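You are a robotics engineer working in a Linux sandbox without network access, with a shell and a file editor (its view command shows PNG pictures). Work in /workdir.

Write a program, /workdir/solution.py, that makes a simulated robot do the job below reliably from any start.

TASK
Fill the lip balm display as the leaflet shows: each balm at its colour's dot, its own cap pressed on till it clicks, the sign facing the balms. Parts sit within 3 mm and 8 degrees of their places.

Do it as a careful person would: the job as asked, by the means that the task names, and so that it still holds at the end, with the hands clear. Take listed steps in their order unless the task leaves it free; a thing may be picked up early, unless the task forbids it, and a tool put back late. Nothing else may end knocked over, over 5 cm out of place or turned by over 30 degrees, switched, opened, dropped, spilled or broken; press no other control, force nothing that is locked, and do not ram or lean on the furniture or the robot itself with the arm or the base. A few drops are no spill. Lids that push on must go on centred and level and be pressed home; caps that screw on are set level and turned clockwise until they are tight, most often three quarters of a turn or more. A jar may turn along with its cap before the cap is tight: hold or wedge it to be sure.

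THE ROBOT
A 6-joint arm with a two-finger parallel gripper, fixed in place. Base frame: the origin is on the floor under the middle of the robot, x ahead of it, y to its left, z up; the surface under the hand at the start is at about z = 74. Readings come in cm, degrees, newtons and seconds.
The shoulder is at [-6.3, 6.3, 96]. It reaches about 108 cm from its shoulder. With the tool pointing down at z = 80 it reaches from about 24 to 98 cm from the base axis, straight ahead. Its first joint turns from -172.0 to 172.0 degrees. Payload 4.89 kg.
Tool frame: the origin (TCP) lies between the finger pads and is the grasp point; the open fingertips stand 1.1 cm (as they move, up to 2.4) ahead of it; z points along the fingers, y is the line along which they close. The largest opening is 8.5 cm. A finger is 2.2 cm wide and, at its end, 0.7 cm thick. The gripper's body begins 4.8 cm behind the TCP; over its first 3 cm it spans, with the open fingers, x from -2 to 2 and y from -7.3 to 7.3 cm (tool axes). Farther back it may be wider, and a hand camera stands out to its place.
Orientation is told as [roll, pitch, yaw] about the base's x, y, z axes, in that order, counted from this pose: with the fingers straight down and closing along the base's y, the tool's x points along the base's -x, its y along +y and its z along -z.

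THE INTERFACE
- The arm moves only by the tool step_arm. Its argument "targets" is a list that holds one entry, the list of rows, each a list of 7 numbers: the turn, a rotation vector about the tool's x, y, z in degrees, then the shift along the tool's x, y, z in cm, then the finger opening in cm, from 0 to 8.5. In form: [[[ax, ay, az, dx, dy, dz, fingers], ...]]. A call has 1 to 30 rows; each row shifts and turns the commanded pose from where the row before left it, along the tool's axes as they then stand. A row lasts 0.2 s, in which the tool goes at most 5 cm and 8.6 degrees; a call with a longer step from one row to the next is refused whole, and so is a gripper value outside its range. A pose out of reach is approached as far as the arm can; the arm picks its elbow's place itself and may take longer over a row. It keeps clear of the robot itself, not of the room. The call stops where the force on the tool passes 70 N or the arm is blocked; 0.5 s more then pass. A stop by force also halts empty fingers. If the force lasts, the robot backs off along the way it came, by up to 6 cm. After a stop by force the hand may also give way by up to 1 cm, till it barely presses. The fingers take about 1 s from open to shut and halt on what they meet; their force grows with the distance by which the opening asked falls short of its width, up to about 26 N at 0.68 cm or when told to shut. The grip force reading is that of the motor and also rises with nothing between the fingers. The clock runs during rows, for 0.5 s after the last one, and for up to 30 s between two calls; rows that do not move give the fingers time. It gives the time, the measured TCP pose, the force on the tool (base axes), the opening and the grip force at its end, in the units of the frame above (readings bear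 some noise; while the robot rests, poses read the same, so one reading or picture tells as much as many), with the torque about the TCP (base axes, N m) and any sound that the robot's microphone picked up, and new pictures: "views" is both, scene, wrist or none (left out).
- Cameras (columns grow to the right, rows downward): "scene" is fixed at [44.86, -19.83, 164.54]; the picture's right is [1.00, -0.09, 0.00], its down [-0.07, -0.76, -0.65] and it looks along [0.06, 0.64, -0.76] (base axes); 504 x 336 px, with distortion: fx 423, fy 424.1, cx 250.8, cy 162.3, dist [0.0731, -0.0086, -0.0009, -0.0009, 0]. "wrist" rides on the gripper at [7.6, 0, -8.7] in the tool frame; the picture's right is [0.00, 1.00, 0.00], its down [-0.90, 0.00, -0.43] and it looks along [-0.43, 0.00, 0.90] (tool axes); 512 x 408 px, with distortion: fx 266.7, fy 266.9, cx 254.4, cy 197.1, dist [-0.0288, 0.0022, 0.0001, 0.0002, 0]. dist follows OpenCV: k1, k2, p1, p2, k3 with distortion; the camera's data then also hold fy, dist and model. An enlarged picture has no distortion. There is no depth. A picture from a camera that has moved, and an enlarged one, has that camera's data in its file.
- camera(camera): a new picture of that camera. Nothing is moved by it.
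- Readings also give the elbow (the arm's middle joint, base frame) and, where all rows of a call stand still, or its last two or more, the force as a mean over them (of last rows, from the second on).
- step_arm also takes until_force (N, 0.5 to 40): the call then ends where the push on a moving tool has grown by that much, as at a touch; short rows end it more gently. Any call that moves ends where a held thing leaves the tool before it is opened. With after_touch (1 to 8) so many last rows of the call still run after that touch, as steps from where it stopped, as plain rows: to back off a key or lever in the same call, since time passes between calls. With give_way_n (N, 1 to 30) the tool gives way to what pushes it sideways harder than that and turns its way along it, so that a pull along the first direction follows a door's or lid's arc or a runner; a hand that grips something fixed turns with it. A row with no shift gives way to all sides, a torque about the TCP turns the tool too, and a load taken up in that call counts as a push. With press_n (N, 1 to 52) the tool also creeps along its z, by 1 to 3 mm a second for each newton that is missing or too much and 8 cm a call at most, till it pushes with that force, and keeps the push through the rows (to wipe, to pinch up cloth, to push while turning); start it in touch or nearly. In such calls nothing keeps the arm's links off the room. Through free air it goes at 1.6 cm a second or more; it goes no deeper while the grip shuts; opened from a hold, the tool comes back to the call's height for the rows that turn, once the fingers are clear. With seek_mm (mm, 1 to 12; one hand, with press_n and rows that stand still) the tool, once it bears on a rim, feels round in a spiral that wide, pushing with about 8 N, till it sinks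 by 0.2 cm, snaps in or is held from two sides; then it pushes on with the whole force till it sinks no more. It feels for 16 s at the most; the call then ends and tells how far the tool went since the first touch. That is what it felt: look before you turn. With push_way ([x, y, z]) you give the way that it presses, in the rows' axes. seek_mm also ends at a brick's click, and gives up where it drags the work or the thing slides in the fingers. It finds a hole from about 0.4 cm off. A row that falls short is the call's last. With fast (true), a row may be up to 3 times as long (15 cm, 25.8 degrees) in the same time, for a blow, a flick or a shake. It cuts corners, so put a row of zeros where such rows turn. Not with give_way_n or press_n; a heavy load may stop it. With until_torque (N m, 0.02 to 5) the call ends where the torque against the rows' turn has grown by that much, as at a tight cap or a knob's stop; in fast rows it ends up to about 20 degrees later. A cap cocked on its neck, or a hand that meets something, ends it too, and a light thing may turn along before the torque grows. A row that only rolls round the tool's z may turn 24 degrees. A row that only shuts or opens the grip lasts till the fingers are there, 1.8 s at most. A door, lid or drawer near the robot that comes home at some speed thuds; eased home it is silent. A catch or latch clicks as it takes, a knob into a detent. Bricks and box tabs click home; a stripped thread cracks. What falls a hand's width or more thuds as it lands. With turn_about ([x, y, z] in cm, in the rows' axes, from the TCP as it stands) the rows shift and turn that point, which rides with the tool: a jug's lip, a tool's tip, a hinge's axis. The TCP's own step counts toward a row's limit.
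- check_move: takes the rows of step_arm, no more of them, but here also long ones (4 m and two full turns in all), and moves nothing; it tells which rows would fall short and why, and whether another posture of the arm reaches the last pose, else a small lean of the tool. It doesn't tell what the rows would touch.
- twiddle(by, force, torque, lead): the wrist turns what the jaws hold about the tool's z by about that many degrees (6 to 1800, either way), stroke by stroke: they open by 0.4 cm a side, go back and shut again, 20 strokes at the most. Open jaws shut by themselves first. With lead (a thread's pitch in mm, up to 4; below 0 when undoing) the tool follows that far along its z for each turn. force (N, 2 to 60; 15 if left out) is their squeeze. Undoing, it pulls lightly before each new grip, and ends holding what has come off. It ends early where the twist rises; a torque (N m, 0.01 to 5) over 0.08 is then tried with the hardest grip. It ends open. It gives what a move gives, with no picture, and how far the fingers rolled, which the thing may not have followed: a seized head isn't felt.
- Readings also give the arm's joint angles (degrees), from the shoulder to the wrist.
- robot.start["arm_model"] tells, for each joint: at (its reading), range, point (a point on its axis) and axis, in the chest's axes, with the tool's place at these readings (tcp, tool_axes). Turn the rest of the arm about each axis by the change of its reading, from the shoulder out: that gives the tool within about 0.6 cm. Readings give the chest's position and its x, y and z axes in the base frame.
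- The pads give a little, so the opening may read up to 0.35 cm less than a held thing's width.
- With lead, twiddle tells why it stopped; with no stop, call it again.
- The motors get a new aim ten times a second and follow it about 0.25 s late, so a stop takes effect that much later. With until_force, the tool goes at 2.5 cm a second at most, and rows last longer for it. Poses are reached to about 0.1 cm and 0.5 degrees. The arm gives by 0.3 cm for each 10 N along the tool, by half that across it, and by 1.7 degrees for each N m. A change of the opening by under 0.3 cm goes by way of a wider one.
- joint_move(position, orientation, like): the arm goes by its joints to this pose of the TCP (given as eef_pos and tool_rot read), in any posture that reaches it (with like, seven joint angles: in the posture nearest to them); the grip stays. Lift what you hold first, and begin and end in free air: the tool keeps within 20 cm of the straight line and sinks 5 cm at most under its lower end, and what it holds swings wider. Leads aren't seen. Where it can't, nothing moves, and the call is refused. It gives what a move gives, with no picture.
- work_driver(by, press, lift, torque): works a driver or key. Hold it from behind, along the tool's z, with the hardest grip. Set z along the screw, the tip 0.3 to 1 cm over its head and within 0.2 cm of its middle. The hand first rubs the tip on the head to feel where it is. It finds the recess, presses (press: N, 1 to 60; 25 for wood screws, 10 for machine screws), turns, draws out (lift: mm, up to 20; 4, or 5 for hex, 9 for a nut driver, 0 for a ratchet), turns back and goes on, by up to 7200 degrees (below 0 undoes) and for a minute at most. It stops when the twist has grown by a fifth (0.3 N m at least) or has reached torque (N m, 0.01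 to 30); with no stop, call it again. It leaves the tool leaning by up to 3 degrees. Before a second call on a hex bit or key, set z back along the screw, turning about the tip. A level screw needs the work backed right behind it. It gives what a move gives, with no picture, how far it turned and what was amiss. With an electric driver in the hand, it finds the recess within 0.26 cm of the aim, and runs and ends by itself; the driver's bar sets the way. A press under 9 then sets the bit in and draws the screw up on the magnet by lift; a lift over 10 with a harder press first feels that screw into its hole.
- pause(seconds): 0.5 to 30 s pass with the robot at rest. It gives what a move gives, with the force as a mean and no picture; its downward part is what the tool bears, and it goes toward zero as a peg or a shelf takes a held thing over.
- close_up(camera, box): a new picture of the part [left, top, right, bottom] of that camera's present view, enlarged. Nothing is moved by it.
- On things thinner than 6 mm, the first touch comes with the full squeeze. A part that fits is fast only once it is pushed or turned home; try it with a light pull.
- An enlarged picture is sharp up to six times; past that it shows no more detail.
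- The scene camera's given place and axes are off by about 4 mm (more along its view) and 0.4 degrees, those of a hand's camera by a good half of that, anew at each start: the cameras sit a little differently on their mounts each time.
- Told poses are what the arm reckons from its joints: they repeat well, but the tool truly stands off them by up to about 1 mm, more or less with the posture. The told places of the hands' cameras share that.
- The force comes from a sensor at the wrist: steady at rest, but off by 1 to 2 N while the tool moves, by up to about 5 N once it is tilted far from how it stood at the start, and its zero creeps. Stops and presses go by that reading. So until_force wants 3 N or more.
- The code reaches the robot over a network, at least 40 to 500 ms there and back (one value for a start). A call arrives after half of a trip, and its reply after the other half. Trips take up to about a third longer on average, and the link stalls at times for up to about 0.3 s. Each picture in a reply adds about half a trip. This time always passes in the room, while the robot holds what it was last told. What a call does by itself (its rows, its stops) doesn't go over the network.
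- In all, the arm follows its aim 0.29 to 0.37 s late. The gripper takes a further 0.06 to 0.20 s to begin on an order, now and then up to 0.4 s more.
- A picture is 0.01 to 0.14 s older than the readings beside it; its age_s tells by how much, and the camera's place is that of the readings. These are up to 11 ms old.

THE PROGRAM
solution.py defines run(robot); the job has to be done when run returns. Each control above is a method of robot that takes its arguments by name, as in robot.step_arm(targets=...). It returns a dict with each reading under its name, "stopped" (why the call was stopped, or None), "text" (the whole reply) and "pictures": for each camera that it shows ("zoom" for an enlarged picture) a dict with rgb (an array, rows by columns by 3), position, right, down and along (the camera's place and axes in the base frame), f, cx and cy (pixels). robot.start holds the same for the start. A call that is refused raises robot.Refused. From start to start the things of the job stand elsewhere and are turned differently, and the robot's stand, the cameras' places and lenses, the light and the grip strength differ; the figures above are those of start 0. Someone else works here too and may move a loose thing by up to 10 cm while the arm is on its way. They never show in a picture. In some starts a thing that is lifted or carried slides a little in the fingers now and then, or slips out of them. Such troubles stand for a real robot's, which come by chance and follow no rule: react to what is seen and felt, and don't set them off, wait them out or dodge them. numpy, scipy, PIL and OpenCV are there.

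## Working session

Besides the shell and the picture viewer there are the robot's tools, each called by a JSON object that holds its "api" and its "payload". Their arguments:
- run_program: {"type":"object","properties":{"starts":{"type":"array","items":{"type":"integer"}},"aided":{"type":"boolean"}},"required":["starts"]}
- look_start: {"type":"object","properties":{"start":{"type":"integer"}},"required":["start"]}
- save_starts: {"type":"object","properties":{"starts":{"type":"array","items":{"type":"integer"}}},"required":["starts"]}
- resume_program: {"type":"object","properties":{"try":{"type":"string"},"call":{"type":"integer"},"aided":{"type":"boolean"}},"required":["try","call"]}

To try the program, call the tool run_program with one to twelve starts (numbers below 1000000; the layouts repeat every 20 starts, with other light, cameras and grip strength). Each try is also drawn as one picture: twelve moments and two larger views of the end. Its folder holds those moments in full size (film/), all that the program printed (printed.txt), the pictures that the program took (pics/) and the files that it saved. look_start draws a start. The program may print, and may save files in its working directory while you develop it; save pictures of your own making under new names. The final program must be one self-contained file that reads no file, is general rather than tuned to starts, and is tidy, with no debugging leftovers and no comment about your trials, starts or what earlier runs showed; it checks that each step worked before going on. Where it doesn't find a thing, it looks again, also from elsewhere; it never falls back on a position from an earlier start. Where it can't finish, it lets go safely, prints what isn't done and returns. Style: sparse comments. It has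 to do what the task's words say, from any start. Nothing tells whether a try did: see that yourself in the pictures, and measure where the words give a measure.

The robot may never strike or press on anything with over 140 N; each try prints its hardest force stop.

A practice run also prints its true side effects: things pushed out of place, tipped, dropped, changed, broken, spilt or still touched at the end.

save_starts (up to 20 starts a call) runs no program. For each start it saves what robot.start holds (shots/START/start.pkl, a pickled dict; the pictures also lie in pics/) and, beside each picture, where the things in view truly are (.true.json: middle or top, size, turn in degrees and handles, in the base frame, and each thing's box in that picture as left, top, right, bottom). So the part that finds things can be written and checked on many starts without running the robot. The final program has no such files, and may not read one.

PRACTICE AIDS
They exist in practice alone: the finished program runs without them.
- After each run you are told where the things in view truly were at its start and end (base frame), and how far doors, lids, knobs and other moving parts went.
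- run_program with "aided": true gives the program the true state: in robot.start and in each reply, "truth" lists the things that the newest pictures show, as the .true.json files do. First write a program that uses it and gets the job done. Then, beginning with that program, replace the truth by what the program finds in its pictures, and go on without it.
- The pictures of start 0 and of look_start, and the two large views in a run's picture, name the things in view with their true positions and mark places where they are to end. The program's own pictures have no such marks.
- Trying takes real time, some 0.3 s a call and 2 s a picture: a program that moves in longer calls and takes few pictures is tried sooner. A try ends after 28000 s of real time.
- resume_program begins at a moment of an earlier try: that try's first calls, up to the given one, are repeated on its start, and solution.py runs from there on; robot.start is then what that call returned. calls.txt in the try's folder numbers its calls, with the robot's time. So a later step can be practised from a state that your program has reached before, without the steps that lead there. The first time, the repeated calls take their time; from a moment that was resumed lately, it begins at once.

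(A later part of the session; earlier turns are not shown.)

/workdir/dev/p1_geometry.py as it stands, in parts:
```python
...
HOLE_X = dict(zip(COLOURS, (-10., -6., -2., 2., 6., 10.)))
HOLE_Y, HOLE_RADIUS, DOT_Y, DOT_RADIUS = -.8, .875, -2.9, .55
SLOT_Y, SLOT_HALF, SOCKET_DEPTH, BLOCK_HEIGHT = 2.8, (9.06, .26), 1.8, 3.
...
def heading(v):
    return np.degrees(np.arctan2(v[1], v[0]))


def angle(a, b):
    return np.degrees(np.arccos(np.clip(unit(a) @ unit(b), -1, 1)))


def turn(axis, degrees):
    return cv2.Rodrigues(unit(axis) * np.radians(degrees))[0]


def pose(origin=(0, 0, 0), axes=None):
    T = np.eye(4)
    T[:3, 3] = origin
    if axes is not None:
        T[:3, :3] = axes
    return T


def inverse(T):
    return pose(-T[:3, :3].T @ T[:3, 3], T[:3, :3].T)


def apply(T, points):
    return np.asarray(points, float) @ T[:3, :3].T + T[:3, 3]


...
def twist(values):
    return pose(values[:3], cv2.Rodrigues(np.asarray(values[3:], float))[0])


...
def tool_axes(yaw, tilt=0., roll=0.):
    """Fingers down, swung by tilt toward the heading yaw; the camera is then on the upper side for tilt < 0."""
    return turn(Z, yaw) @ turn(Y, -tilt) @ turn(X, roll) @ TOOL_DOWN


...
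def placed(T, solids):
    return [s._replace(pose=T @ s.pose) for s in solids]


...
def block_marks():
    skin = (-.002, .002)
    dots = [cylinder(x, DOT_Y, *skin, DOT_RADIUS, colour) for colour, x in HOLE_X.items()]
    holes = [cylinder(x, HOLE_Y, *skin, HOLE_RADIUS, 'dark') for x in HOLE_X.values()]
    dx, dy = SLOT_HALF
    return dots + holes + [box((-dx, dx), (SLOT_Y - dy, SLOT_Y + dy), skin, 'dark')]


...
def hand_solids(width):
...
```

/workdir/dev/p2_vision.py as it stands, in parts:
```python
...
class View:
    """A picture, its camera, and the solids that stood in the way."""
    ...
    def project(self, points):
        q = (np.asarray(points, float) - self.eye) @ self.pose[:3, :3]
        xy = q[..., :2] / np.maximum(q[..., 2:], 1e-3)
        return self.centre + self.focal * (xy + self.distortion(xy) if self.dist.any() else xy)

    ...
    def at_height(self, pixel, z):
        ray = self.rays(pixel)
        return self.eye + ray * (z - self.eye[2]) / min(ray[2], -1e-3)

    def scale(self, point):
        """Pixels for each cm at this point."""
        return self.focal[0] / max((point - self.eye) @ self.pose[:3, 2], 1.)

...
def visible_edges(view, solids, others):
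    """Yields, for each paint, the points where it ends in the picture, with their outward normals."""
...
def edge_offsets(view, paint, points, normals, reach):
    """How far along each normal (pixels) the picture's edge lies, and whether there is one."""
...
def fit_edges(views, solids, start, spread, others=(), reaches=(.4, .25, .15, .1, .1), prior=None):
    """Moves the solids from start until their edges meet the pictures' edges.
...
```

{"api": "run_program", "payload": {"starts": [11,18], "aided": true}}

```text
start 11: the program ran to its end; ended at 154 s after 91 calls; force stops 0; side effects: none; picture: runs/006_start11/film.png
truly, at the start (base frame, cm): marble display block middle [50.5, 42.6, 76.0], turned -10.0 degrees; red lip balm middle [36.1, 80.1, 74.8], turned 43.0 degrees; orange lip balm middle [32.7, 61.4, 77.2], turned 162.0 degrees; yellow lip balm middle [53.4, 60.9, 77.8], turned -45.0 degrees; green lip balm middle [39.2, 54.2, 74.8], turned -45.0 degrees; blue lip balm middle [52.5, 67.4, 77.8], turned 56.0 degrees; purple lip balm middle [38.8, 60.2, 77.8], turned -53.0 degrees; header sign middle [85.6, 30.8, 79.6], turned -45.0 degrees; red balm cap middle [77.8, 31.3, 75.6], turned -45.0 degrees; orange balm cap middle [84.9, 14.1, 75.6], turned 134.0 degrees; yellow balm cap middle [72.6, 23.6, 74.9], turned 133.0 degrees; green balm cap middle [95.2, 17.5, 75.0], turned -27.0 degrees; blue balm cap middle [63.6, 27.6, 75.0], turned -87.0 degrees; purple balm cap middle [72.9, 14.0, 75.0], turned -29.0 degrees
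truly, at the end (base frame, cm): marble display block middle [50.5, 42.6, 76.0], turned -10.0 degrees; red lip balm middle [36.1, 80.1, 74.8], turned 43.0 degrees; orange lip balm middle [32.7, 61.4, 77.2], turned 162.0 degrees; yellow lip balm middle [53.4, 60.9, 77.8], turned -45.0 degrees; green lip balm middle [39.2, 54.2, 74.8], turned -45.0 degrees; blue lip balm middle [52.5, 67.4, 77.8], turned 56.0 degrees; purple lip balm middle [38.8, 60.2, 77.8], turned -53.0 degrees; header sign middle [85.6, 30.8, 79.6], turned -45.0 degrees; red balm cap middle [77.8, 31.3, 75.6], turned -45.0 degrees; yellow balm cap middle [72.6, 23.6, 74.9], turned 133.0 degrees; green balm cap middle [95.2, 17.5, 75.0], turned -27.0 degrees; blue balm cap middle [63.6, 27.6, 75.0], turned -87.0 degrees; purple balm cap middle [72.9, 14.0, 75.0], turned -29.0 degrees; lip balm leaflet middle [74.0, 56.7, 89.0], turned -45.0 degrees; lip balm kit board middle [64.0, 46.7, 75.8], turned -45.0 degrees
WALL 186 s, calls 92 (180 s), pictures 29 (34 s)

start 18: the program ran to its end; ended at 146 s after 88 calls; force stops 0; side effects: none; picture: runs/006_start18/film.png
truly, at the start (base frame, cm): marble display block middle [60.1, 49.9, 76.1], turned -45.0 degrees; red lip balm middle [39.8, 78.0, 77.8], turned 163.0 degrees; orange lip balm middle [23.8, 73.7, 77.2], turned 58.0 degrees; yellow lip balm middle [49.9, 64.4, 77.8], turned -45.0 degrees; green lip balm middle [35.2, 58.2, 74.8], turned 135.0 degrees; blue lip balm middle [45.5, 72.4, 77.8], turned -19.0 degrees; purple lip balm middle [32.0, 61.5, 74.8], turned -45.0 degrees; header sign middle [82.0, 34.4, 79.6], turned -45.0 degrees; red balm cap middle [67.7, 28.2, 75.0], turned -132.0 degrees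; orange balm cap middle [83.7, 18.4, 75.6], turned 111.0 degrees; yellow balm cap middle [69.0, 18.1, 75.0], turned 137.0 degrees; green balm cap middle [96.6, 14.8, 75.0], turned -67.0 degrees; blue balm cap middle [62.6, 33.1, 75.0], turned -166.0 degrees; purple balm cap middle [75.1, 21.0, 74.9], turned -41.0 degrees; lip balm kit board middle [60.5, 50.3, 75.8], turned -45.0 degrees
truly, at the end (base frame, cm): marble display block middle [60.1, 49.9, 76.1], turned -45.0 degrees; red lip balm middle [39.8, 78.0, 77.8], turned 163.0 degrees; orange lip balm middle [23.8, 73.7, 77.2], turned 58.0 degrees; yellow lip balm middle [49.9, 64.4, 77.8], turned -45.0 degrees; green lip balm middle [35.2, 58.2, 74.8], turned 135.0 degrees; blue lip balm middle [45.5, 72.4, 77.8], turned -19.0 degrees; purple lip balm middle [32.0, 61.5, 74.8], turned -45.0 degrees; header sign middle [82.0, 34.4, 79.6], turned -45.0 degrees; red balm cap middle [67.7, 28.2, 75.0], turned -132.0 degrees; yellow balm cap middle [69.0, 18.1, 75.0], turned 137.0 degrees; blue balm cap middle [62.6, 33.1, 75.0], turned -166.0 degrees; purple balm cap middle [75.1, 21.0, 74.9], turned -41.0 degrees; lip balm leaflet middle [70.5, 60.3, 89.0], turned -45.0 degrees; lip balm kit board middle [60.5, 50.3, 75.8], turned -45.0 degrees
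skip 0 -15 no pose within reach
WALL 174 s, calls 89 (168 s), pictures 28 (31 s)
```

```bash
ls /workdir/runs
```

```text
002_start3
003_start0
004_start4
005_start4
006_start11
006_start18
```

{"api": "run_program", "payload": {"starts": [0,2,5,9,16,17], "aided": true}}

```text
start 0: the program ran to its end; ended at 159 s after 79 calls; force stops 0; side effects: none; picture: runs/007_start0/film.png
truly, at the start (base frame, cm): marble display block middle [53.5, 41.7, 76.0], turned 58.0 degrees; red lip balm middle [29.5, 89.2, 74.8], turned -134.0 degrees; orange lip balm middle [25.3, 81.7, 77.2], turned 132.0 degrees; yellow lip balm middle [46.0, 72.1, 77.8], turned 127.0 degrees; green lip balm middle [37.2, 54.9, 77.2], turned 136.0 degrees; blue lip balm middle [39.8, 70.6, 77.8], turned -108.0 degrees; purple lip balm middle [26.7, 75.4, 77.8], turned 96.0 degrees; header sign middle [78.5, 37.9, 79.6], turned -45.0 degrees; red balm cap middle [66.5, 34.9, 75.6], turned -45.0 degrees; orange balm cap middle [71.5, 23.6, 74.9], turned 135.0 degrees; yellow balm cap middle [69.6, 29.8, 75.6], turned 152.0 degrees; green balm cap middle [89.8, 27.1, 75.0], turned -7.0 degrees; blue balm cap middle [59.2, 33.9, 75.0], turned -134.0 degrees; purple balm cap middle [76.7, 32.4, 75.6], turned -45.0 degrees
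truly, at the end (base frame, cm): marble display block middle [53.5, 41.7, 76.0], turned 58.0 degrees; red lip balm middle [29.5, 89.2, 74.8], turned -134.0 degrees; orange lip balm middle [25.3, 81.7, 77.2], turned 132.0 degrees; yellow lip balm middle [46.0, 72.1, 77.8], turned 127.0 degrees; green lip balm middle [37.2, 54.9, 77.2], turned 136.0 degrees; blue lip balm middle [39.8, 70.6, 77.8], turned -108.0 degrees; purple lip balm middle [26.7, 75.4, 77.8], turned 96.0 degrees; header sign middle [78.5, 37.9, 79.6], turned -45.0 degrees; red balm cap middle [66.5, 34.9, 75.6], turned -45.0 degrees; orange balm cap middle [71.5, 23.6, 74.9], turned 135.0 degrees; yellow balm cap middle [69.6, 29.8, 75.6], turned 152.0 degrees; green balm cap middle [89.8, 27.1, 75.0], turned -7.0 degrees; blue balm cap middle [59.2, 33.9, 75.0], turned -134.0 degrees; purple balm cap middle [76.7, 32.4, 75.6], turned -45.0 degrees; lip balm leaflet middle [66.9, 63.8, 89.0], turned -45.0 degrees; lip balm kit board middle [56.9, 53.8, 75.8], turned -45.0 degrees
WALL 185 s, calls 80 (176 s), pictures 26 (44 s)

start 2: the program ran to its end; ended at 124 s after 64 calls; force stops 0; side effects: none; picture: runs/007_start2/film.png
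truly, at the start (base frame, cm): marble display block middle [53.5, 43.9, 76.1], turned -114.0 degrees; red lip balm middle [47.3, 74.3, 77.8], turned 118.0 degrees; orange lip balm middle [29.9, 70.6, 77.8], turned 29.0 degrees; yellow lip balm middle [55.5, 62.7, 77.8], turned -121.0 degrees; green lip balm middle [47.7, 53.5, 77.8], turned 136.0 degrees; blue lip balm middle [49.5, 70.9, 77.8], turned 26.0 degrees; purple lip balm middle [39.5, 62.2, 77.8], turned 26.0 degrees; header sign middle [82.0, 34.4, 79.6], turned -45.0 degrees; red balm cap middle [66.1, 29.8, 75.0], turned 99.0 degrees; orange balm cap middle [76.8, 19.4, 75.0], turned 127.0 degrees; yellow balm cap middle [62.0, 18.5, 75.0], turned -54.0 degrees; green balm cap middle [90.9, 21.4, 74.9], turned 44.0 degrees; blue balm cap middle [68.6, 33.1, 75.6], turned 118.0 degrees; purple balm cap middle [82.1, 27.9, 75.6], turned -147.0 degrees; lip balm kit board middle [60.5, 50.3, 75.8], turned -45.0 degrees; lip balm leaflet middle [70.5, 60.3, 89.0], turned -45.0 degrees
truly, at the end (base frame, cm): marble display block middle [53.5, 43.9, 76.1], turned -114.0 degrees; red lip balm middle [47.3, 74.3, 77.8], turned 118.0 degrees; orange lip balm middle [29.9, 70.6, 77.8], turned 29.0 degrees; yellow lip balm middle [55.5, 62.7, 77.8], turned -121.0 degrees; green lip balm middle [47.7, 53.5, 77.8], turned 136.0 degrees; blue lip balm middle [49.5, 70.9, 77.8], turned 26.0 degrees; purple lip balm middle [39.5, 62.2, 77.8], turned 26.0 degrees; header sign middle [82.0, 34.4, 79.6], turned -45.0 degrees; red balm cap middle [66.1, 29.8, 75.0], turned 99.0 degrees; orange balm cap middle [76.8, 19.4, 75.0], turned 127.0 degrees; yellow balm cap middle [62.0, 18.5, 75.0], turned -54.0 degrees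; green balm cap middle [90.9, 21.4, 74.9], turned 44.0 degrees; blue balm cap middle [68.6, 33.1, 75.6], turned 118.0 degrees; purple balm cap middle [82.1, 27.9, 75.6], turned -147.0 degrees; lip balm leaflet middle [70.5, 60.3, 89.0], turned -45.0 degrees; lip balm kit board middle [60.5, 50.3, 75.8], turned -45.0 degrees
WALL 142 s, calls 65 (135 s), pictures 21 (35 s)

start 5: the program ran to its end; ended at 134 s after 70 calls; force stops 0; side effects: none; picture: runs/007_start5/film.png
truly, at the start (base frame, cm): marble display block middle [52.0, 51.3, 76.1], turned -137.0 degrees; red lip balm middle [29.8, 87.4, 77.2], turned 51.0 degrees; orange lip balm middle [21.1, 77.9, 77.2], turned 90.0 degrees; yellow lip balm middle [49.7, 70.5, 77.8], turned -172.0 degrees; green lip balm middle [34.9, 64.0, 77.8], turned 7.0 degrees; blue lip balm middle [43.3, 75.0, 77.8], turned -64.0 degrees; purple lip balm middle [28.4, 70.7, 77.8], turned 152.0 degrees; header sign middle [78.5, 37.9, 79.6], turned -45.0 degrees; red balm cap middle [64.6, 31.0, 74.9], turned -42.0 degrees; orange balm cap middle [72.5, 23.7, 74.9], turned 136.0 degrees; yellow balm cap middle [69.9, 30.5, 75.6], turned -160.0 degrees; green balm cap middle [76.5, 22.1, 75.6], turned -66.0 degrees; blue balm cap middle [64.1, 36.7, 75.6], turned -33.0 degrees; purple balm cap middle [60.5, 29.6, 75.0], turned -104.0 degrees
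truly, at the end (base frame, cm): marble display block middle [52.0, 51.3, 76.1], turned -137.0 degrees; red lip balm middle [29.8, 87.4, 77.2], turned 51.0 degrees; orange lip balm middle [21.1, 77.9, 77.2], turned 90.0 degrees; yellow lip balm middle [49.7, 70.5, 77.8], turned -172.0 degrees; green lip balm middle [34.9, 64.0, 77.8], turned 7.0 degrees; blue lip balm middle [43.3, 75.0, 77.8], turned -64.0 degrees; purple lip balm middle [28.4, 70.7, 77.8], turned 152.0 degrees; header sign middle [78.5, 37.9, 79.6], turned -45.0 degrees; red balm cap middle [64.6, 31.0, 74.9], turned -42.0 degrees; orange balm cap middle [72.5, 23.7, 74.9], turned 136.0 degrees; yellow balm cap middle [69.9, 30.5, 75.6], turned -160.0 degrees; green balm cap middle [76.5, 22.1, 75.6], turned -66.0 degrees; blue balm cap middle [64.1, 36.7, 75.6], turned -33.0 degrees; purple balm cap middle [60.5, 29.6, 75.0], turned -104.0 degrees; lip balm leaflet middle [66.9, 63.8, 89.0], turned -45.0 degrees; lip balm kit board middle [56.9, 53.8, 75.8], turned -45.0 degrees
skip 0 -15 no pose within reach
WALL 159 s, calls 71 (150 s), pictures 24 (33 s)

start 9: the program ran to its end; ended at 119 s after 73 calls; force stops 0; side effects: none; picture: runs/007_start9/film.png
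truly, at the start (base frame, cm): marble display block middle [46.0, 34.2, 76.0], turned 37.0 degrees; red lip balm middle [22.7, 66.6, 74.8], turned -128.0 degrees; orange lip balm middle [24.7, 61.6, 77.8], turned 32.0 degrees; yellow lip balm middle [45.6, 59.5, 77.8], turned -41.0 degrees; green lip balm middle [36.3, 48.8, 77.8], turned -165.0 degrees; blue lip balm middle [41.3, 58.8, 77.8], turned -45.0 degrees; purple lip balm middle [28.4, 58.1, 77.8], turned 47.0 degrees; header sign middle [78.5, 23.8, 79.6], turned -45.0 degrees; red balm cap middle [62.8, 18.9, 74.9], turned 138.0 degrees; orange balm cap middle [74.0, 11.6, 75.6], turned 15.0 degrees; yellow balm cap middle [70.7, 15.9, 75.6], turned -133.0 degrees; green balm cap middle [87.0, 6.9, 75.0], turned 120.0 degrees; blue balm cap middle [52.0, 25.4, 75.0], turned 167.0 degrees; purple balm cap middle [74.7, 17.6, 75.6], turned -4.0 degrees; lip balm leaflet middle [66.9, 49.7, 89.0], turned -45.0 degrees; lip balm kit board middle [56.9, 39.7, 75.8], turned -45.0 degrees
truly, at the end (base frame, cm): marble display block middle [46.0, 34.2, 76.0], turned 37.0 degrees; red lip balm middle [22.7, 66.6, 74.8], turned -128.0 degrees; orange lip balm middle [24.7, 61.6, 77.8], turned 32.0 degrees; yellow lip balm middle [45.6, 59.5, 77.8], turned -41.0 degrees; green lip balm middle [36.3, 48.8, 77.8], turned -165.0 degrees; blue lip balm middle [41.3, 58.8, 77.8], turned -45.0 degrees; purple lip balm middle [28.4, 58.1, 77.8], turned 47.0 degrees; header sign middle [78.5, 23.8, 79.6], turned -45.0 degrees; red balm cap middle [62.8, 18.9, 74.9], turned 138.0 degrees; orange balm cap middle [74.0, 11.6, 75.6], turned 15.0 degrees; yellow balm cap middle [70.7, 15.9, 75.6], turned -133.0 degrees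; green balm cap middle [87.0, 6.9, 75.0], turned 120.0 degrees; blue balm cap middle [52.0, 25.4, 75.0], turned 167.0 degrees; purple balm cap middle [74.7, 17.6, 75.6], turned -4.0 degrees; lip balm leaflet middle [66.9, 49.7, 89.0], turned -45.0 degrees; lip balm kit board middle [56.9, 39.7, 75.8], turned -45.0 degrees
WALL 144 s, calls 74 (138 s), pictures 25 (32 s)

start 16: the program ran to its end; ended at 122 s after 71 calls; force stops 0; side effects: none; picture: runs/007_start16/film.png
truly, at the start (base frame, cm): marble display block middle [45.4, 35.7, 76.0], turned 53.0 degrees; red lip balm middle [36.4, 71.5, 77.8], turned 109.0 degrees; orange lip balm middle [23.8, 60.5, 77.8], turned 163.0 degrees; yellow lip balm middle [52.2, 53.3, 77.8], turned 96.0 degrees; green lip balm middle [32.0, 47.1, 74.8], turned 139.0 degrees; blue lip balm middle [44.6, 63.3, 77.8], turned -19.0 degrees; purple lip balm middle [35.0, 57.3, 77.8], turned -45.0 degrees; header sign middle [78.5, 23.8, 79.6], turned -45.0 degrees; red balm cap middle [67.2, 19.3, 75.6], turned -67.0 degrees; orange balm cap middle [76.9, 12.6, 75.6], turned -45.0 degrees; yellow balm cap middle [61.3, 10.9, 75.0], turned 102.0 degrees; green balm cap middle [74.8, 7.2, 74.9], turned -48.0 degrees; blue balm cap middle [57.2, 29.1, 75.6], turned 173.0 degrees; purple balm cap middle [65.7, 5.9, 75.0], turned -56.0 degrees
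truly, at the end (base frame, cm): marble display block middle [45.4, 35.7, 76.0], turned 53.0 degrees; red lip balm middle [36.4, 71.5, 77.8], turned 109.0 degrees; orange lip balm middle [23.8, 60.5, 77.8], turned 163.0 degrees; yellow lip balm middle [52.2, 53.3, 77.8], turned 96.0 degrees; green lip balm middle [32.0, 47.1, 74.8], turned 139.0 degrees; blue lip balm middle [44.6, 63.3, 77.8], turned -19.0 degrees; purple lip balm middle [35.0, 57.3, 77.8], turned -45.0 degrees; header sign middle [78.5, 23.8, 79.6], turned -45.0 degrees; red balm cap middle [67.2, 19.3, 75.6], turned -67.0 degrees; orange balm cap middle [76.9, 12.6, 75.6], turned -45.0 degrees; yellow balm cap middle [61.3, 10.9, 75.0], turned 102.0 degrees; green balm cap middle [74.8, 7.2, 74.9], turned -48.0 degrees; blue balm cap middle [57.2, 29.1, 75.6], turned 173.0 degrees; purple balm cap middle [65.7, 5.9, 75.0], turned -56.0 degrees; lip balm leaflet middle [66.9, 49.7, 89.0], turned -45.0 degrees; lip balm kit board middle [56.9, 39.7, 75.8], turned -45.0 degrees
WALL 150 s, calls 72 (142 s), pictures 25 (34 s)

start 17: the program ran to its end; ended at 163 s after 93 calls; force stops 0; side effects: none; picture: runs/007_start17/film.png
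truly, at the start (base frame, cm): marble display block middle [44.4, 44.6, 76.1], turned 179.0 degrees; red lip balm middle [36.3, 78.7, 77.8], turned -69.0 degrees; orange lip balm middle [20.0, 78.6, 74.8], turned -134.0 degrees; yellow lip balm middle [46.9, 63.3, 77.8], turned 44.0 degrees; green lip balm middle [33.5, 55.9, 77.2], turned -52.0 degrees; blue lip balm middle [39.5, 72.9, 77.8], turned -89.0 degrees; purple lip balm middle [23.7, 62.7, 74.8], turned 136.0 degrees; header sign middle [75.0, 34.4, 79.6], turned -45.0 degrees; red balm cap middle [67.5, 33.3, 75.6], turned -36.0 degrees; orange balm cap middle [73.4, 23.2, 75.6], turned -45.0 degrees; yellow balm cap middle [63.3, 19.1, 75.0], turned -50.0 degrees; green balm cap middle [78.0, 20.2, 75.6], turned -112.0 degrees; blue balm cap middle [56.8, 25.1, 75.0], turned 31.0 degrees; purple balm cap middle [67.8, 20.8, 74.9], turned 139.0 degrees
truly, at the end (base frame, cm): marble display block middle [44.4, 44.6, 76.1], turned 179.0 degrees; red lip balm middle [36.3, 78.7, 77.8], turned -69.0 degrees; orange lip balm middle [20.0, 78.6, 74.8], turned -134.0 degrees; yellow lip balm middle [46.9, 63.3, 77.8], turned 44.0 degrees; green lip balm middle [33.5, 55.9, 77.2], turned -52.0 degrees; blue lip balm middle [39.5, 72.9, 77.8], turned -89.0 degrees; purple lip balm middle [23.7, 62.7, 74.8], turned 136.0 degrees; header sign middle [75.0, 34.4, 79.6], turned -45.0 degrees; red balm cap middle [67.5, 33.3, 75.6], turned -36.0 degrees; orange balm cap middle [73.4, 23.2, 75.6], turned -45.0 degrees; yellow balm cap middle [63.3, 19.1, 75.0], turned -50.0 degrees; green balm cap middle [78.0, 20.2, 75.6], turned -112.0 degrees; blue balm cap middle [56.8, 25.1, 75.0], turned 31.0 degrees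; purple balm cap middle [67.8, 20.8, 74.9], turned 139.0 degrees; lip balm leaflet middle [63.4, 60.3, 89.0], turned -45.0 degrees; lip balm kit board middle [53.4, 50.3, 75.8], turned -45.0 degrees
WALL 192 s, calls 94 (182 s), pictures 28 (39 s)
```

```bash
cd /workdir; cat > dev/load.py <<'EOF'
import pickle,glob,json,time,os,sys
for _f in sorted(glob.glob('/workdir/dev/p[1-9]_*.py')): exec(compile(open(_f).read(),_f,'exec'))
def load(d):
    log,extra=pickle.load(open(f'{d}/log.pkl','rb'))
    fs=[f for f in sorted(glob.glob(f'{d}/pics/*.png'),key=lambda f:int(os.path.basename(f).split('_')[0])) if not os.path.basename(f).startswith('000')]
    k=0
    for i,(n,kw,r,dt) in enumerate(log):
        for c,p in sorted(r['pictures'].items()):
            if i==0:
                st=int(d.split('start')[-1]); f=f'/workdir/shots/{st}/pics/000_{c}.png'
                if not os.path.exists(f): f=f'{d}/pics/000_{c}.png'
            else: f=fs[k]; k+=1
            p['rgb']=cv2.imread(f)[...,::-1].copy(); p['file']=f
    return log,extra
def toolpose(log,i):
    while 'eef_pos' not in log[i][2]: i-=1
    r=log[i][2]; a=r['tool_rot']; return pose(r['eef_pos'],tool_axes(a[2],-a[1],a[0])),r['width']
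def view_at(log,i,err=None):
    T,w=toolpose(log,i); return View(list(log[i][2]['pictures'].values())[0],err,placed(T,hand_solids(w)))
def truth(log):
    return {t['name']:t for t in log[0][2]['truth']}
def draw(v,solids,others=(),k=1,col=(0,255,255)):
    im=cv2.resize(v.rgb,None,fx=k,fy=k,interpolation=cv2.INTER_CUBIC)
    for paint,pts,n in visible_edges(v,solids,others):
        for q in (v.project(pts)+.5)*k-.5: cv2.circle(im,(int(round(q[0])),int(round(q[1]))),1 if k>1 else 0,col,-1) if k>1 else cv2.rectangle(im,(int(round(q[0])),int(round(q[1]))),(int(round(q[0]))+1,int(round(q[1]))),col,-1)
    return im
def sheet(ims,cols,out='/workdir/pics/a.png',size=None):
    size=size or (max(i.shape[1] for i in ims),max(i.shape[0] for i in ims))
    ims=[cv2.resize(i,size,interpolation=cv2.INTER_AREA) for i in ims]; ims+=[np.zeros_like(ims[0])]*(-len(ims)%cols)
    cv2.imwrite(out,np.vstack([np.hstack(ims[i:i+cols]) for i in range(0,len(ims),cols)])[...,::-1])
EOF
cat > dev/t1.py <<'EOF'
exec(open('/workdir/dev/load.py').read())
ims=[]
for d in sorted(glob.glob('runs/00[67]_start*')):
    log,ex=load(d); TR=truth(log)
    for e in ex:
        if e[1]=='part' and e[2]=='cap' and TR[f'{e[3]} balm cap']['tilt']>5: ims.append(view_at(log,e[0]).rgb[85:325,136:376])
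sheet(ims,8)
EOF
python3 dev/t1.py
```

```text
(no output)
```

View /workdir/pics/a.png

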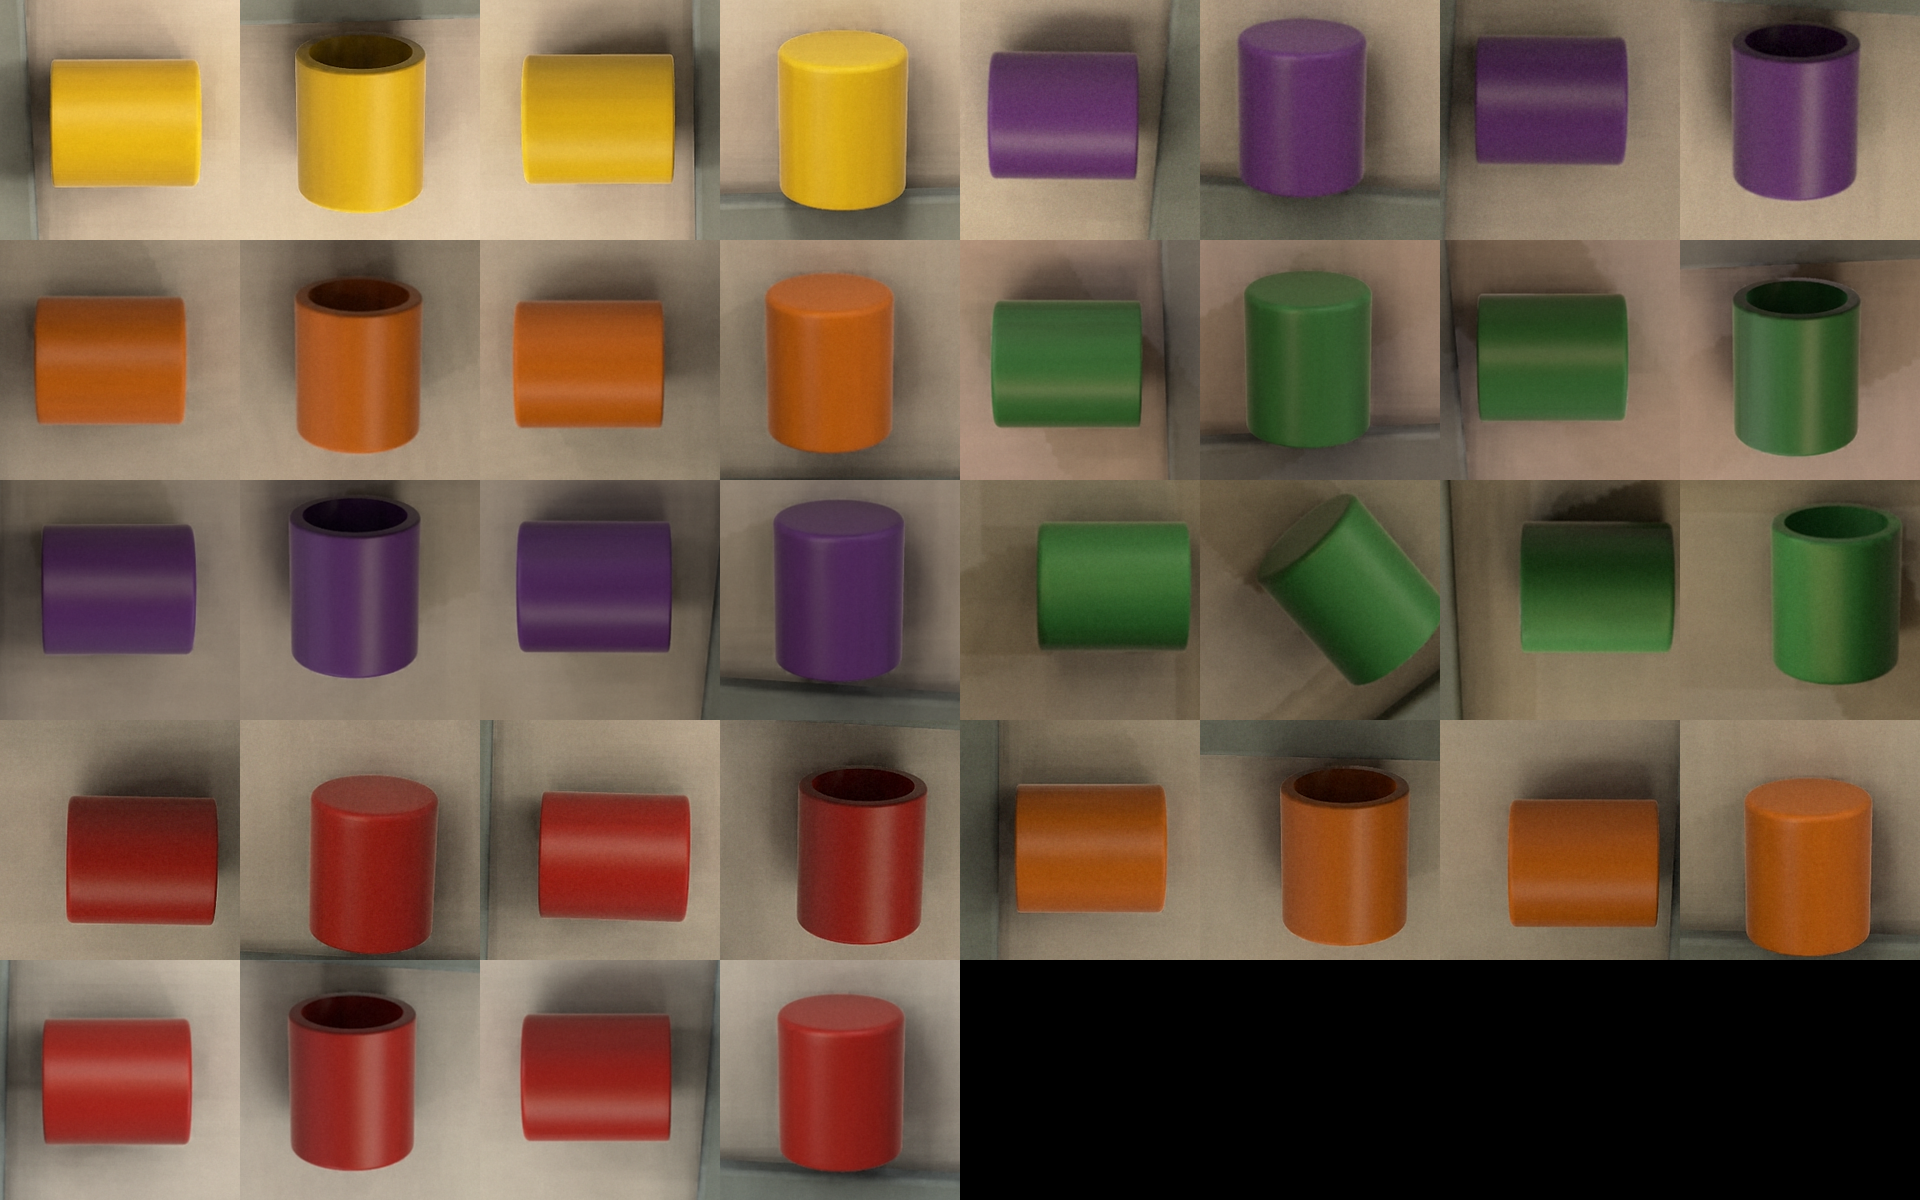

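```bash
cd /workdir; cat > dev/t2.py <<'EOF'
exec(open('/workdir/dev/load.py').read())
def calibrate(views,poses):
    marks=np.array([(x,y,0) for x in HOLE_X.values() for y in (DOT_Y,HOLE_Y)])
    seen=[v.project(apply(T,marks)) for v,T in zip(views,poses)]
    def misses(x):
        out=[x[6:9]/.3*.1,x[9:]/.005*.1]
        pts=apply(poses[0]@twist(x[:6]),marks)
        for v,q in zip(views,seen):
            v.pose=v.told@twist(x[6:]); out.append(((v.project(pts)-q)/v.scale(pts[0])).ravel()/.2)
        return np.concatenate(out)
    r=least_squares(misses,np.zeros(12),x_scale=[1,1,1,.05,.05,.05]*2); m=misses(r.x)
    return poses[0]@twist(r.x[:6]),twist(r.x[6:]),np.sqrt((m[6:]**2).mean())*.2,r.x[6:]
if __name__=='__main__':
  ims=[]; CAL={}
  for d in sorted(glob.glob('runs/00[67]_start*')):
    log,ex=load(d); TR=truth(log); b=TR['marble display block']; B=pose(np.array(b['centre'])+1.5*Z,turn(Z,b['yaw']))
    vs=[view_at(log,e[0]) for e in ex if e[1]=='block']; t=time.time()
    fits=[fit_edges([v],block_marks(),B,np.array([1,1,1,3,3,3.]),reaches=(.8,.6,.4,.25,.15,.1,.1)) for v in vs]
    print(d,[(round(f.share,2),f.count,round(f.error,2)) for f in fits],round(time.time()-t,1))
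    ims.append(draw(vs[0],placed(fits[0].pose,block_marks()),k=2))
    T,E,rms,x=calibrate(vs,[f.pose for f in fits])
    f=fit_edges(vs,block_marks(),T,np.array([1,1,1,3,3,3.]),reaches=(.15,.1,.1))
    print('   rms %.3f'%rms,'E',x[:3].round(2),np.degrees(x[3:]).round(2),'block err',(apply(f.pose,(0,0,-1.5))-b['centre']).round(2),round(heading(f.pose[:3,0])-b['yaw'],1),round(angle(f.pose[:3,2],Z),1),b['tilt'],round(f.share,2))
    CAL[d]=(f.pose,E)
    # mean radial/shift residuals for each kind of mark
    R={}
    for v in vs:
        g=fit_edges([v],block_marks(),f.pose,np.array([1,1,1,.3,.3,.3]),reaches=(.15,.1))
        for paint,p,n in visible_edges(v,placed(g.pose,block_marks()),()):
            o,ok=edge_offsets(v,paint,p,n,.15); own=apply(inverse(g.pose),p); q=np.array([v.at_height(a,pz) for a,pz in zip(v.project(p)+o[:,None]*n,p[:,2])]); q=apply(inverse(g.pose),q)
            for a,c,k in zip(own,q,ok):
                if not k: continue
                if a[1]>2: 
                    if abs(a[0])>9: R.setdefault('end',[]).append(abs(c[0]))
                    else: R.setdefault('slot%d'%(a[1]>SLOT_Y),[]).append(c[1])
                else:
                    cy=HOLE_Y if paint=='dark' else DOT_Y; cx=np.round((a[0]-2)/4)*4+2; nm='hole' if paint=='dark' else 'dot'
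                    if abs(a[1]-cy)>.45*(1.6 if nm=='hole' else 1): R.setdefault(nm+'y%d'%(a[1]>cy),[]).append(cy+np.sign(a[1]-cy)*np.hypot(c[0]-cx,c[1]-cy))
    print('   ',{k:round(float(np.median(v)),3) for k,v in sorted(R.items())})
  pickle.dump(CAL,open('dev/cal.pkl','wb')); sheet(ims[:2],2)
EOF
python3 dev/t2.py
```

```text
runs/006_start11 [(np.float64(0.87), 460, np.float64(0.56)), (np.float64(0.9), 428, np.float64(0.52)), (np.float64(0.91), 460, np.float64(0.51)), (np.float64(0.91), 445, np.float64(0.49)), (np.float64(0.93), 460, np.float64(0.46)), (np.float64(0.9), 460, np.float64(0.56))] 1.6
   rms 0.008 E [0.03 0.12 0.2 ] [-0.   -0.04 -0.1 ] block err [ 0.08 -0.04  0.05] -0.2 2.9 3 0.89
    {'doty0': -3.451, 'doty1': -2.35, 'end': 9.058, 'holey0': -1.668, 'holey1': 0.05, 'slot0': 2.628, 'slot1': 3.116}
runs/006_start18 [(np.float64(0.81), 424, np.float64(0.87)), (np.float64(0.78), 460, np.float64(0.81)), (np.float64(0.81), 460, np.float64(0.8)), (np.float64(0.78), 422, np.float64(0.89)), (np.float64(0.88), 460, np.float64(0.64))] 2.0
   rms 0.014 E [0.14 0.33 0.2 ] [ 0.25  0.23 -0.08] block err [ 0.1  -0.02  0.14] 0.2 0.9 0 0.82
    {'doty0': -3.448, 'doty1': -2.372, 'end': 9.038, 'holey0': -1.663, 'holey1': 0.014, 'slot0': 2.609, 'slot1': 3.086}
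runs/007_start0 [(np.float64(0.87), 460, np.float64(0.71)), (np.float64(0.87), 460, np.float64(0.83)), (np.float64(0.86), 432, np.float64(0.76)), (np.float64(0.87), 460, np.float64(0.76)), (np.float64(0.86), 451, np.float64(0.77)), (np.float64(0.86), 460, np.float64(0.89))] 1.5
   rms 0.008 E [ 0.16 -0.04 -0.07] [0.04 0.12 0.19] block err [-0.08  0.12  0.14] -0.5 2.3 2 0.87
    {'doty0': -3.446, 'doty1': -2.368, 'end': 9.054, 'holey0': -1.655, 'holey1': 0.034, 'slot0': 2.638, 'slot1': 3.113}
runs/007_start16 [(np.float64(0.87), 460, np.float64(0.67)), (np.float64(0.87), 460, np.float64(0.6)), (np.float64(0.93), 434, np.float64(0.62)), (np.float64(0.92), 460, np.float64(0.58)), (np.float64(0.91), 415, np.float64(0.54)), (np.float64(0.86), 456, np.float64(0.71))] 1.2
   rms 0.012 E [ 0.17 -0.02  0.01] [0.02 0.12 0.06] block err [ 0.01 -0.02  0.05] -0.4 2.3 2 0.88
    {'doty0': -3.449, 'doty1': -2.357, 'end': 9.065, 'holey0': -1.66, 'holey1': 0.051, 'slot0': 2.648, 'slot1': 3.134}
runs/007_start17 [(np.float64(0.9), 455, np.float64(0.63)), (np.float64(0.86), 448, np.float64(0.76)), (np.float64(0.87), 460, np.float64(0.56)), (np.float64(0.87), 460, np.float64(0.56)), (np.float64(0.85), 460, np.float64(0.71)), (np.float64(0.86), 460, np.float64(0.76))] 1.1
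   rms 0.014 E [-0.01  0.09  0.59] [-0.22  0.29 -0.22] block err [ 0.02 -0.07 -0.03] 0.7 2.8 3 0.86
    {'doty0': -3.448, 'doty1': -2.358, 'end': 9.064, 'holey0': -1.65, 'holey1': 0.056, 'slot0': 2.655, 'slot1': 3.148}
runs/007_start2 [(np.float64(0.82), 460, np.float64(0.8)), (np.float64(0.83), 460, np.float64(0.81)), (np.float64(0.83), 433, np.float64(0.86)), (np.float64(0.85), 460, np.float64(0.77)), (np.float64(0.88), 411, np.float64(0.73)), (np.float64(0.86), 457, np.float64(0.93))] 1.2
   rms 0.017 E [-0.29 -0.07  0.53] [-0.31 -0.15  0.13] block err [ 0.02 -0.    0.03] 0.2 3.5 3 0.82
    {'doty0': -3.447, 'doty1': -2.369, 'end': 9.005, 'holey0': -1.656, 'holey1': 0.029, 'slot0': 2.599, 'slot1': 3.077}
runs/007_start5 [(np.float64(0.95), 460, np.float64(0.52)), (np.float64(0.96), 445, np.float64(0.56)), (np.float64(0.86), 460, np.float64(0.55)), (np.float64(0.86), 460, np.float64(0.53)), (np.float64(0.86), 451, np.float64(0.59))] 0.9
   rms 0.011 E [-0.09 -0.1  -0.01] [ 0.02 -0.16 -0.23] block err [0.19 0.09 0.17] -0.2 0.2 0 0.86
    {'doty0': -3.453, 'doty1': -2.351, 'end': 9.069, 'holey0': -1.663, 'holey1': 0.065, 'slot0': 2.649, 'slot1': 3.158}
runs/007_start9 [(np.float64(0.87), 460, np.float64(0.72)), (np.float64(0.92), 460, np.float64(0.7)), (np.float64(0.91), 456, np.float64(0.65)), (np.float64(0.87), 460, np.float64(0.65)), (np.float64(0.9), 423, np.float64(0.63)), (np.float64(0.87), 460, np.float64(0.77))] 1.8
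   rms 0.011 E [ 0.14  0.05 -0.07] [-0.08  0.09 -0.01] block err [0.05 0.09 0.06] 0.3 2.4 2 0.89
    {'doty0': -3.447, 'doty1': -2.362, 'end': 9.056, 'holey0': -1.659, 'holey1': 0.036, 'slot0': 2.633, 'slot1': 3.103}
```

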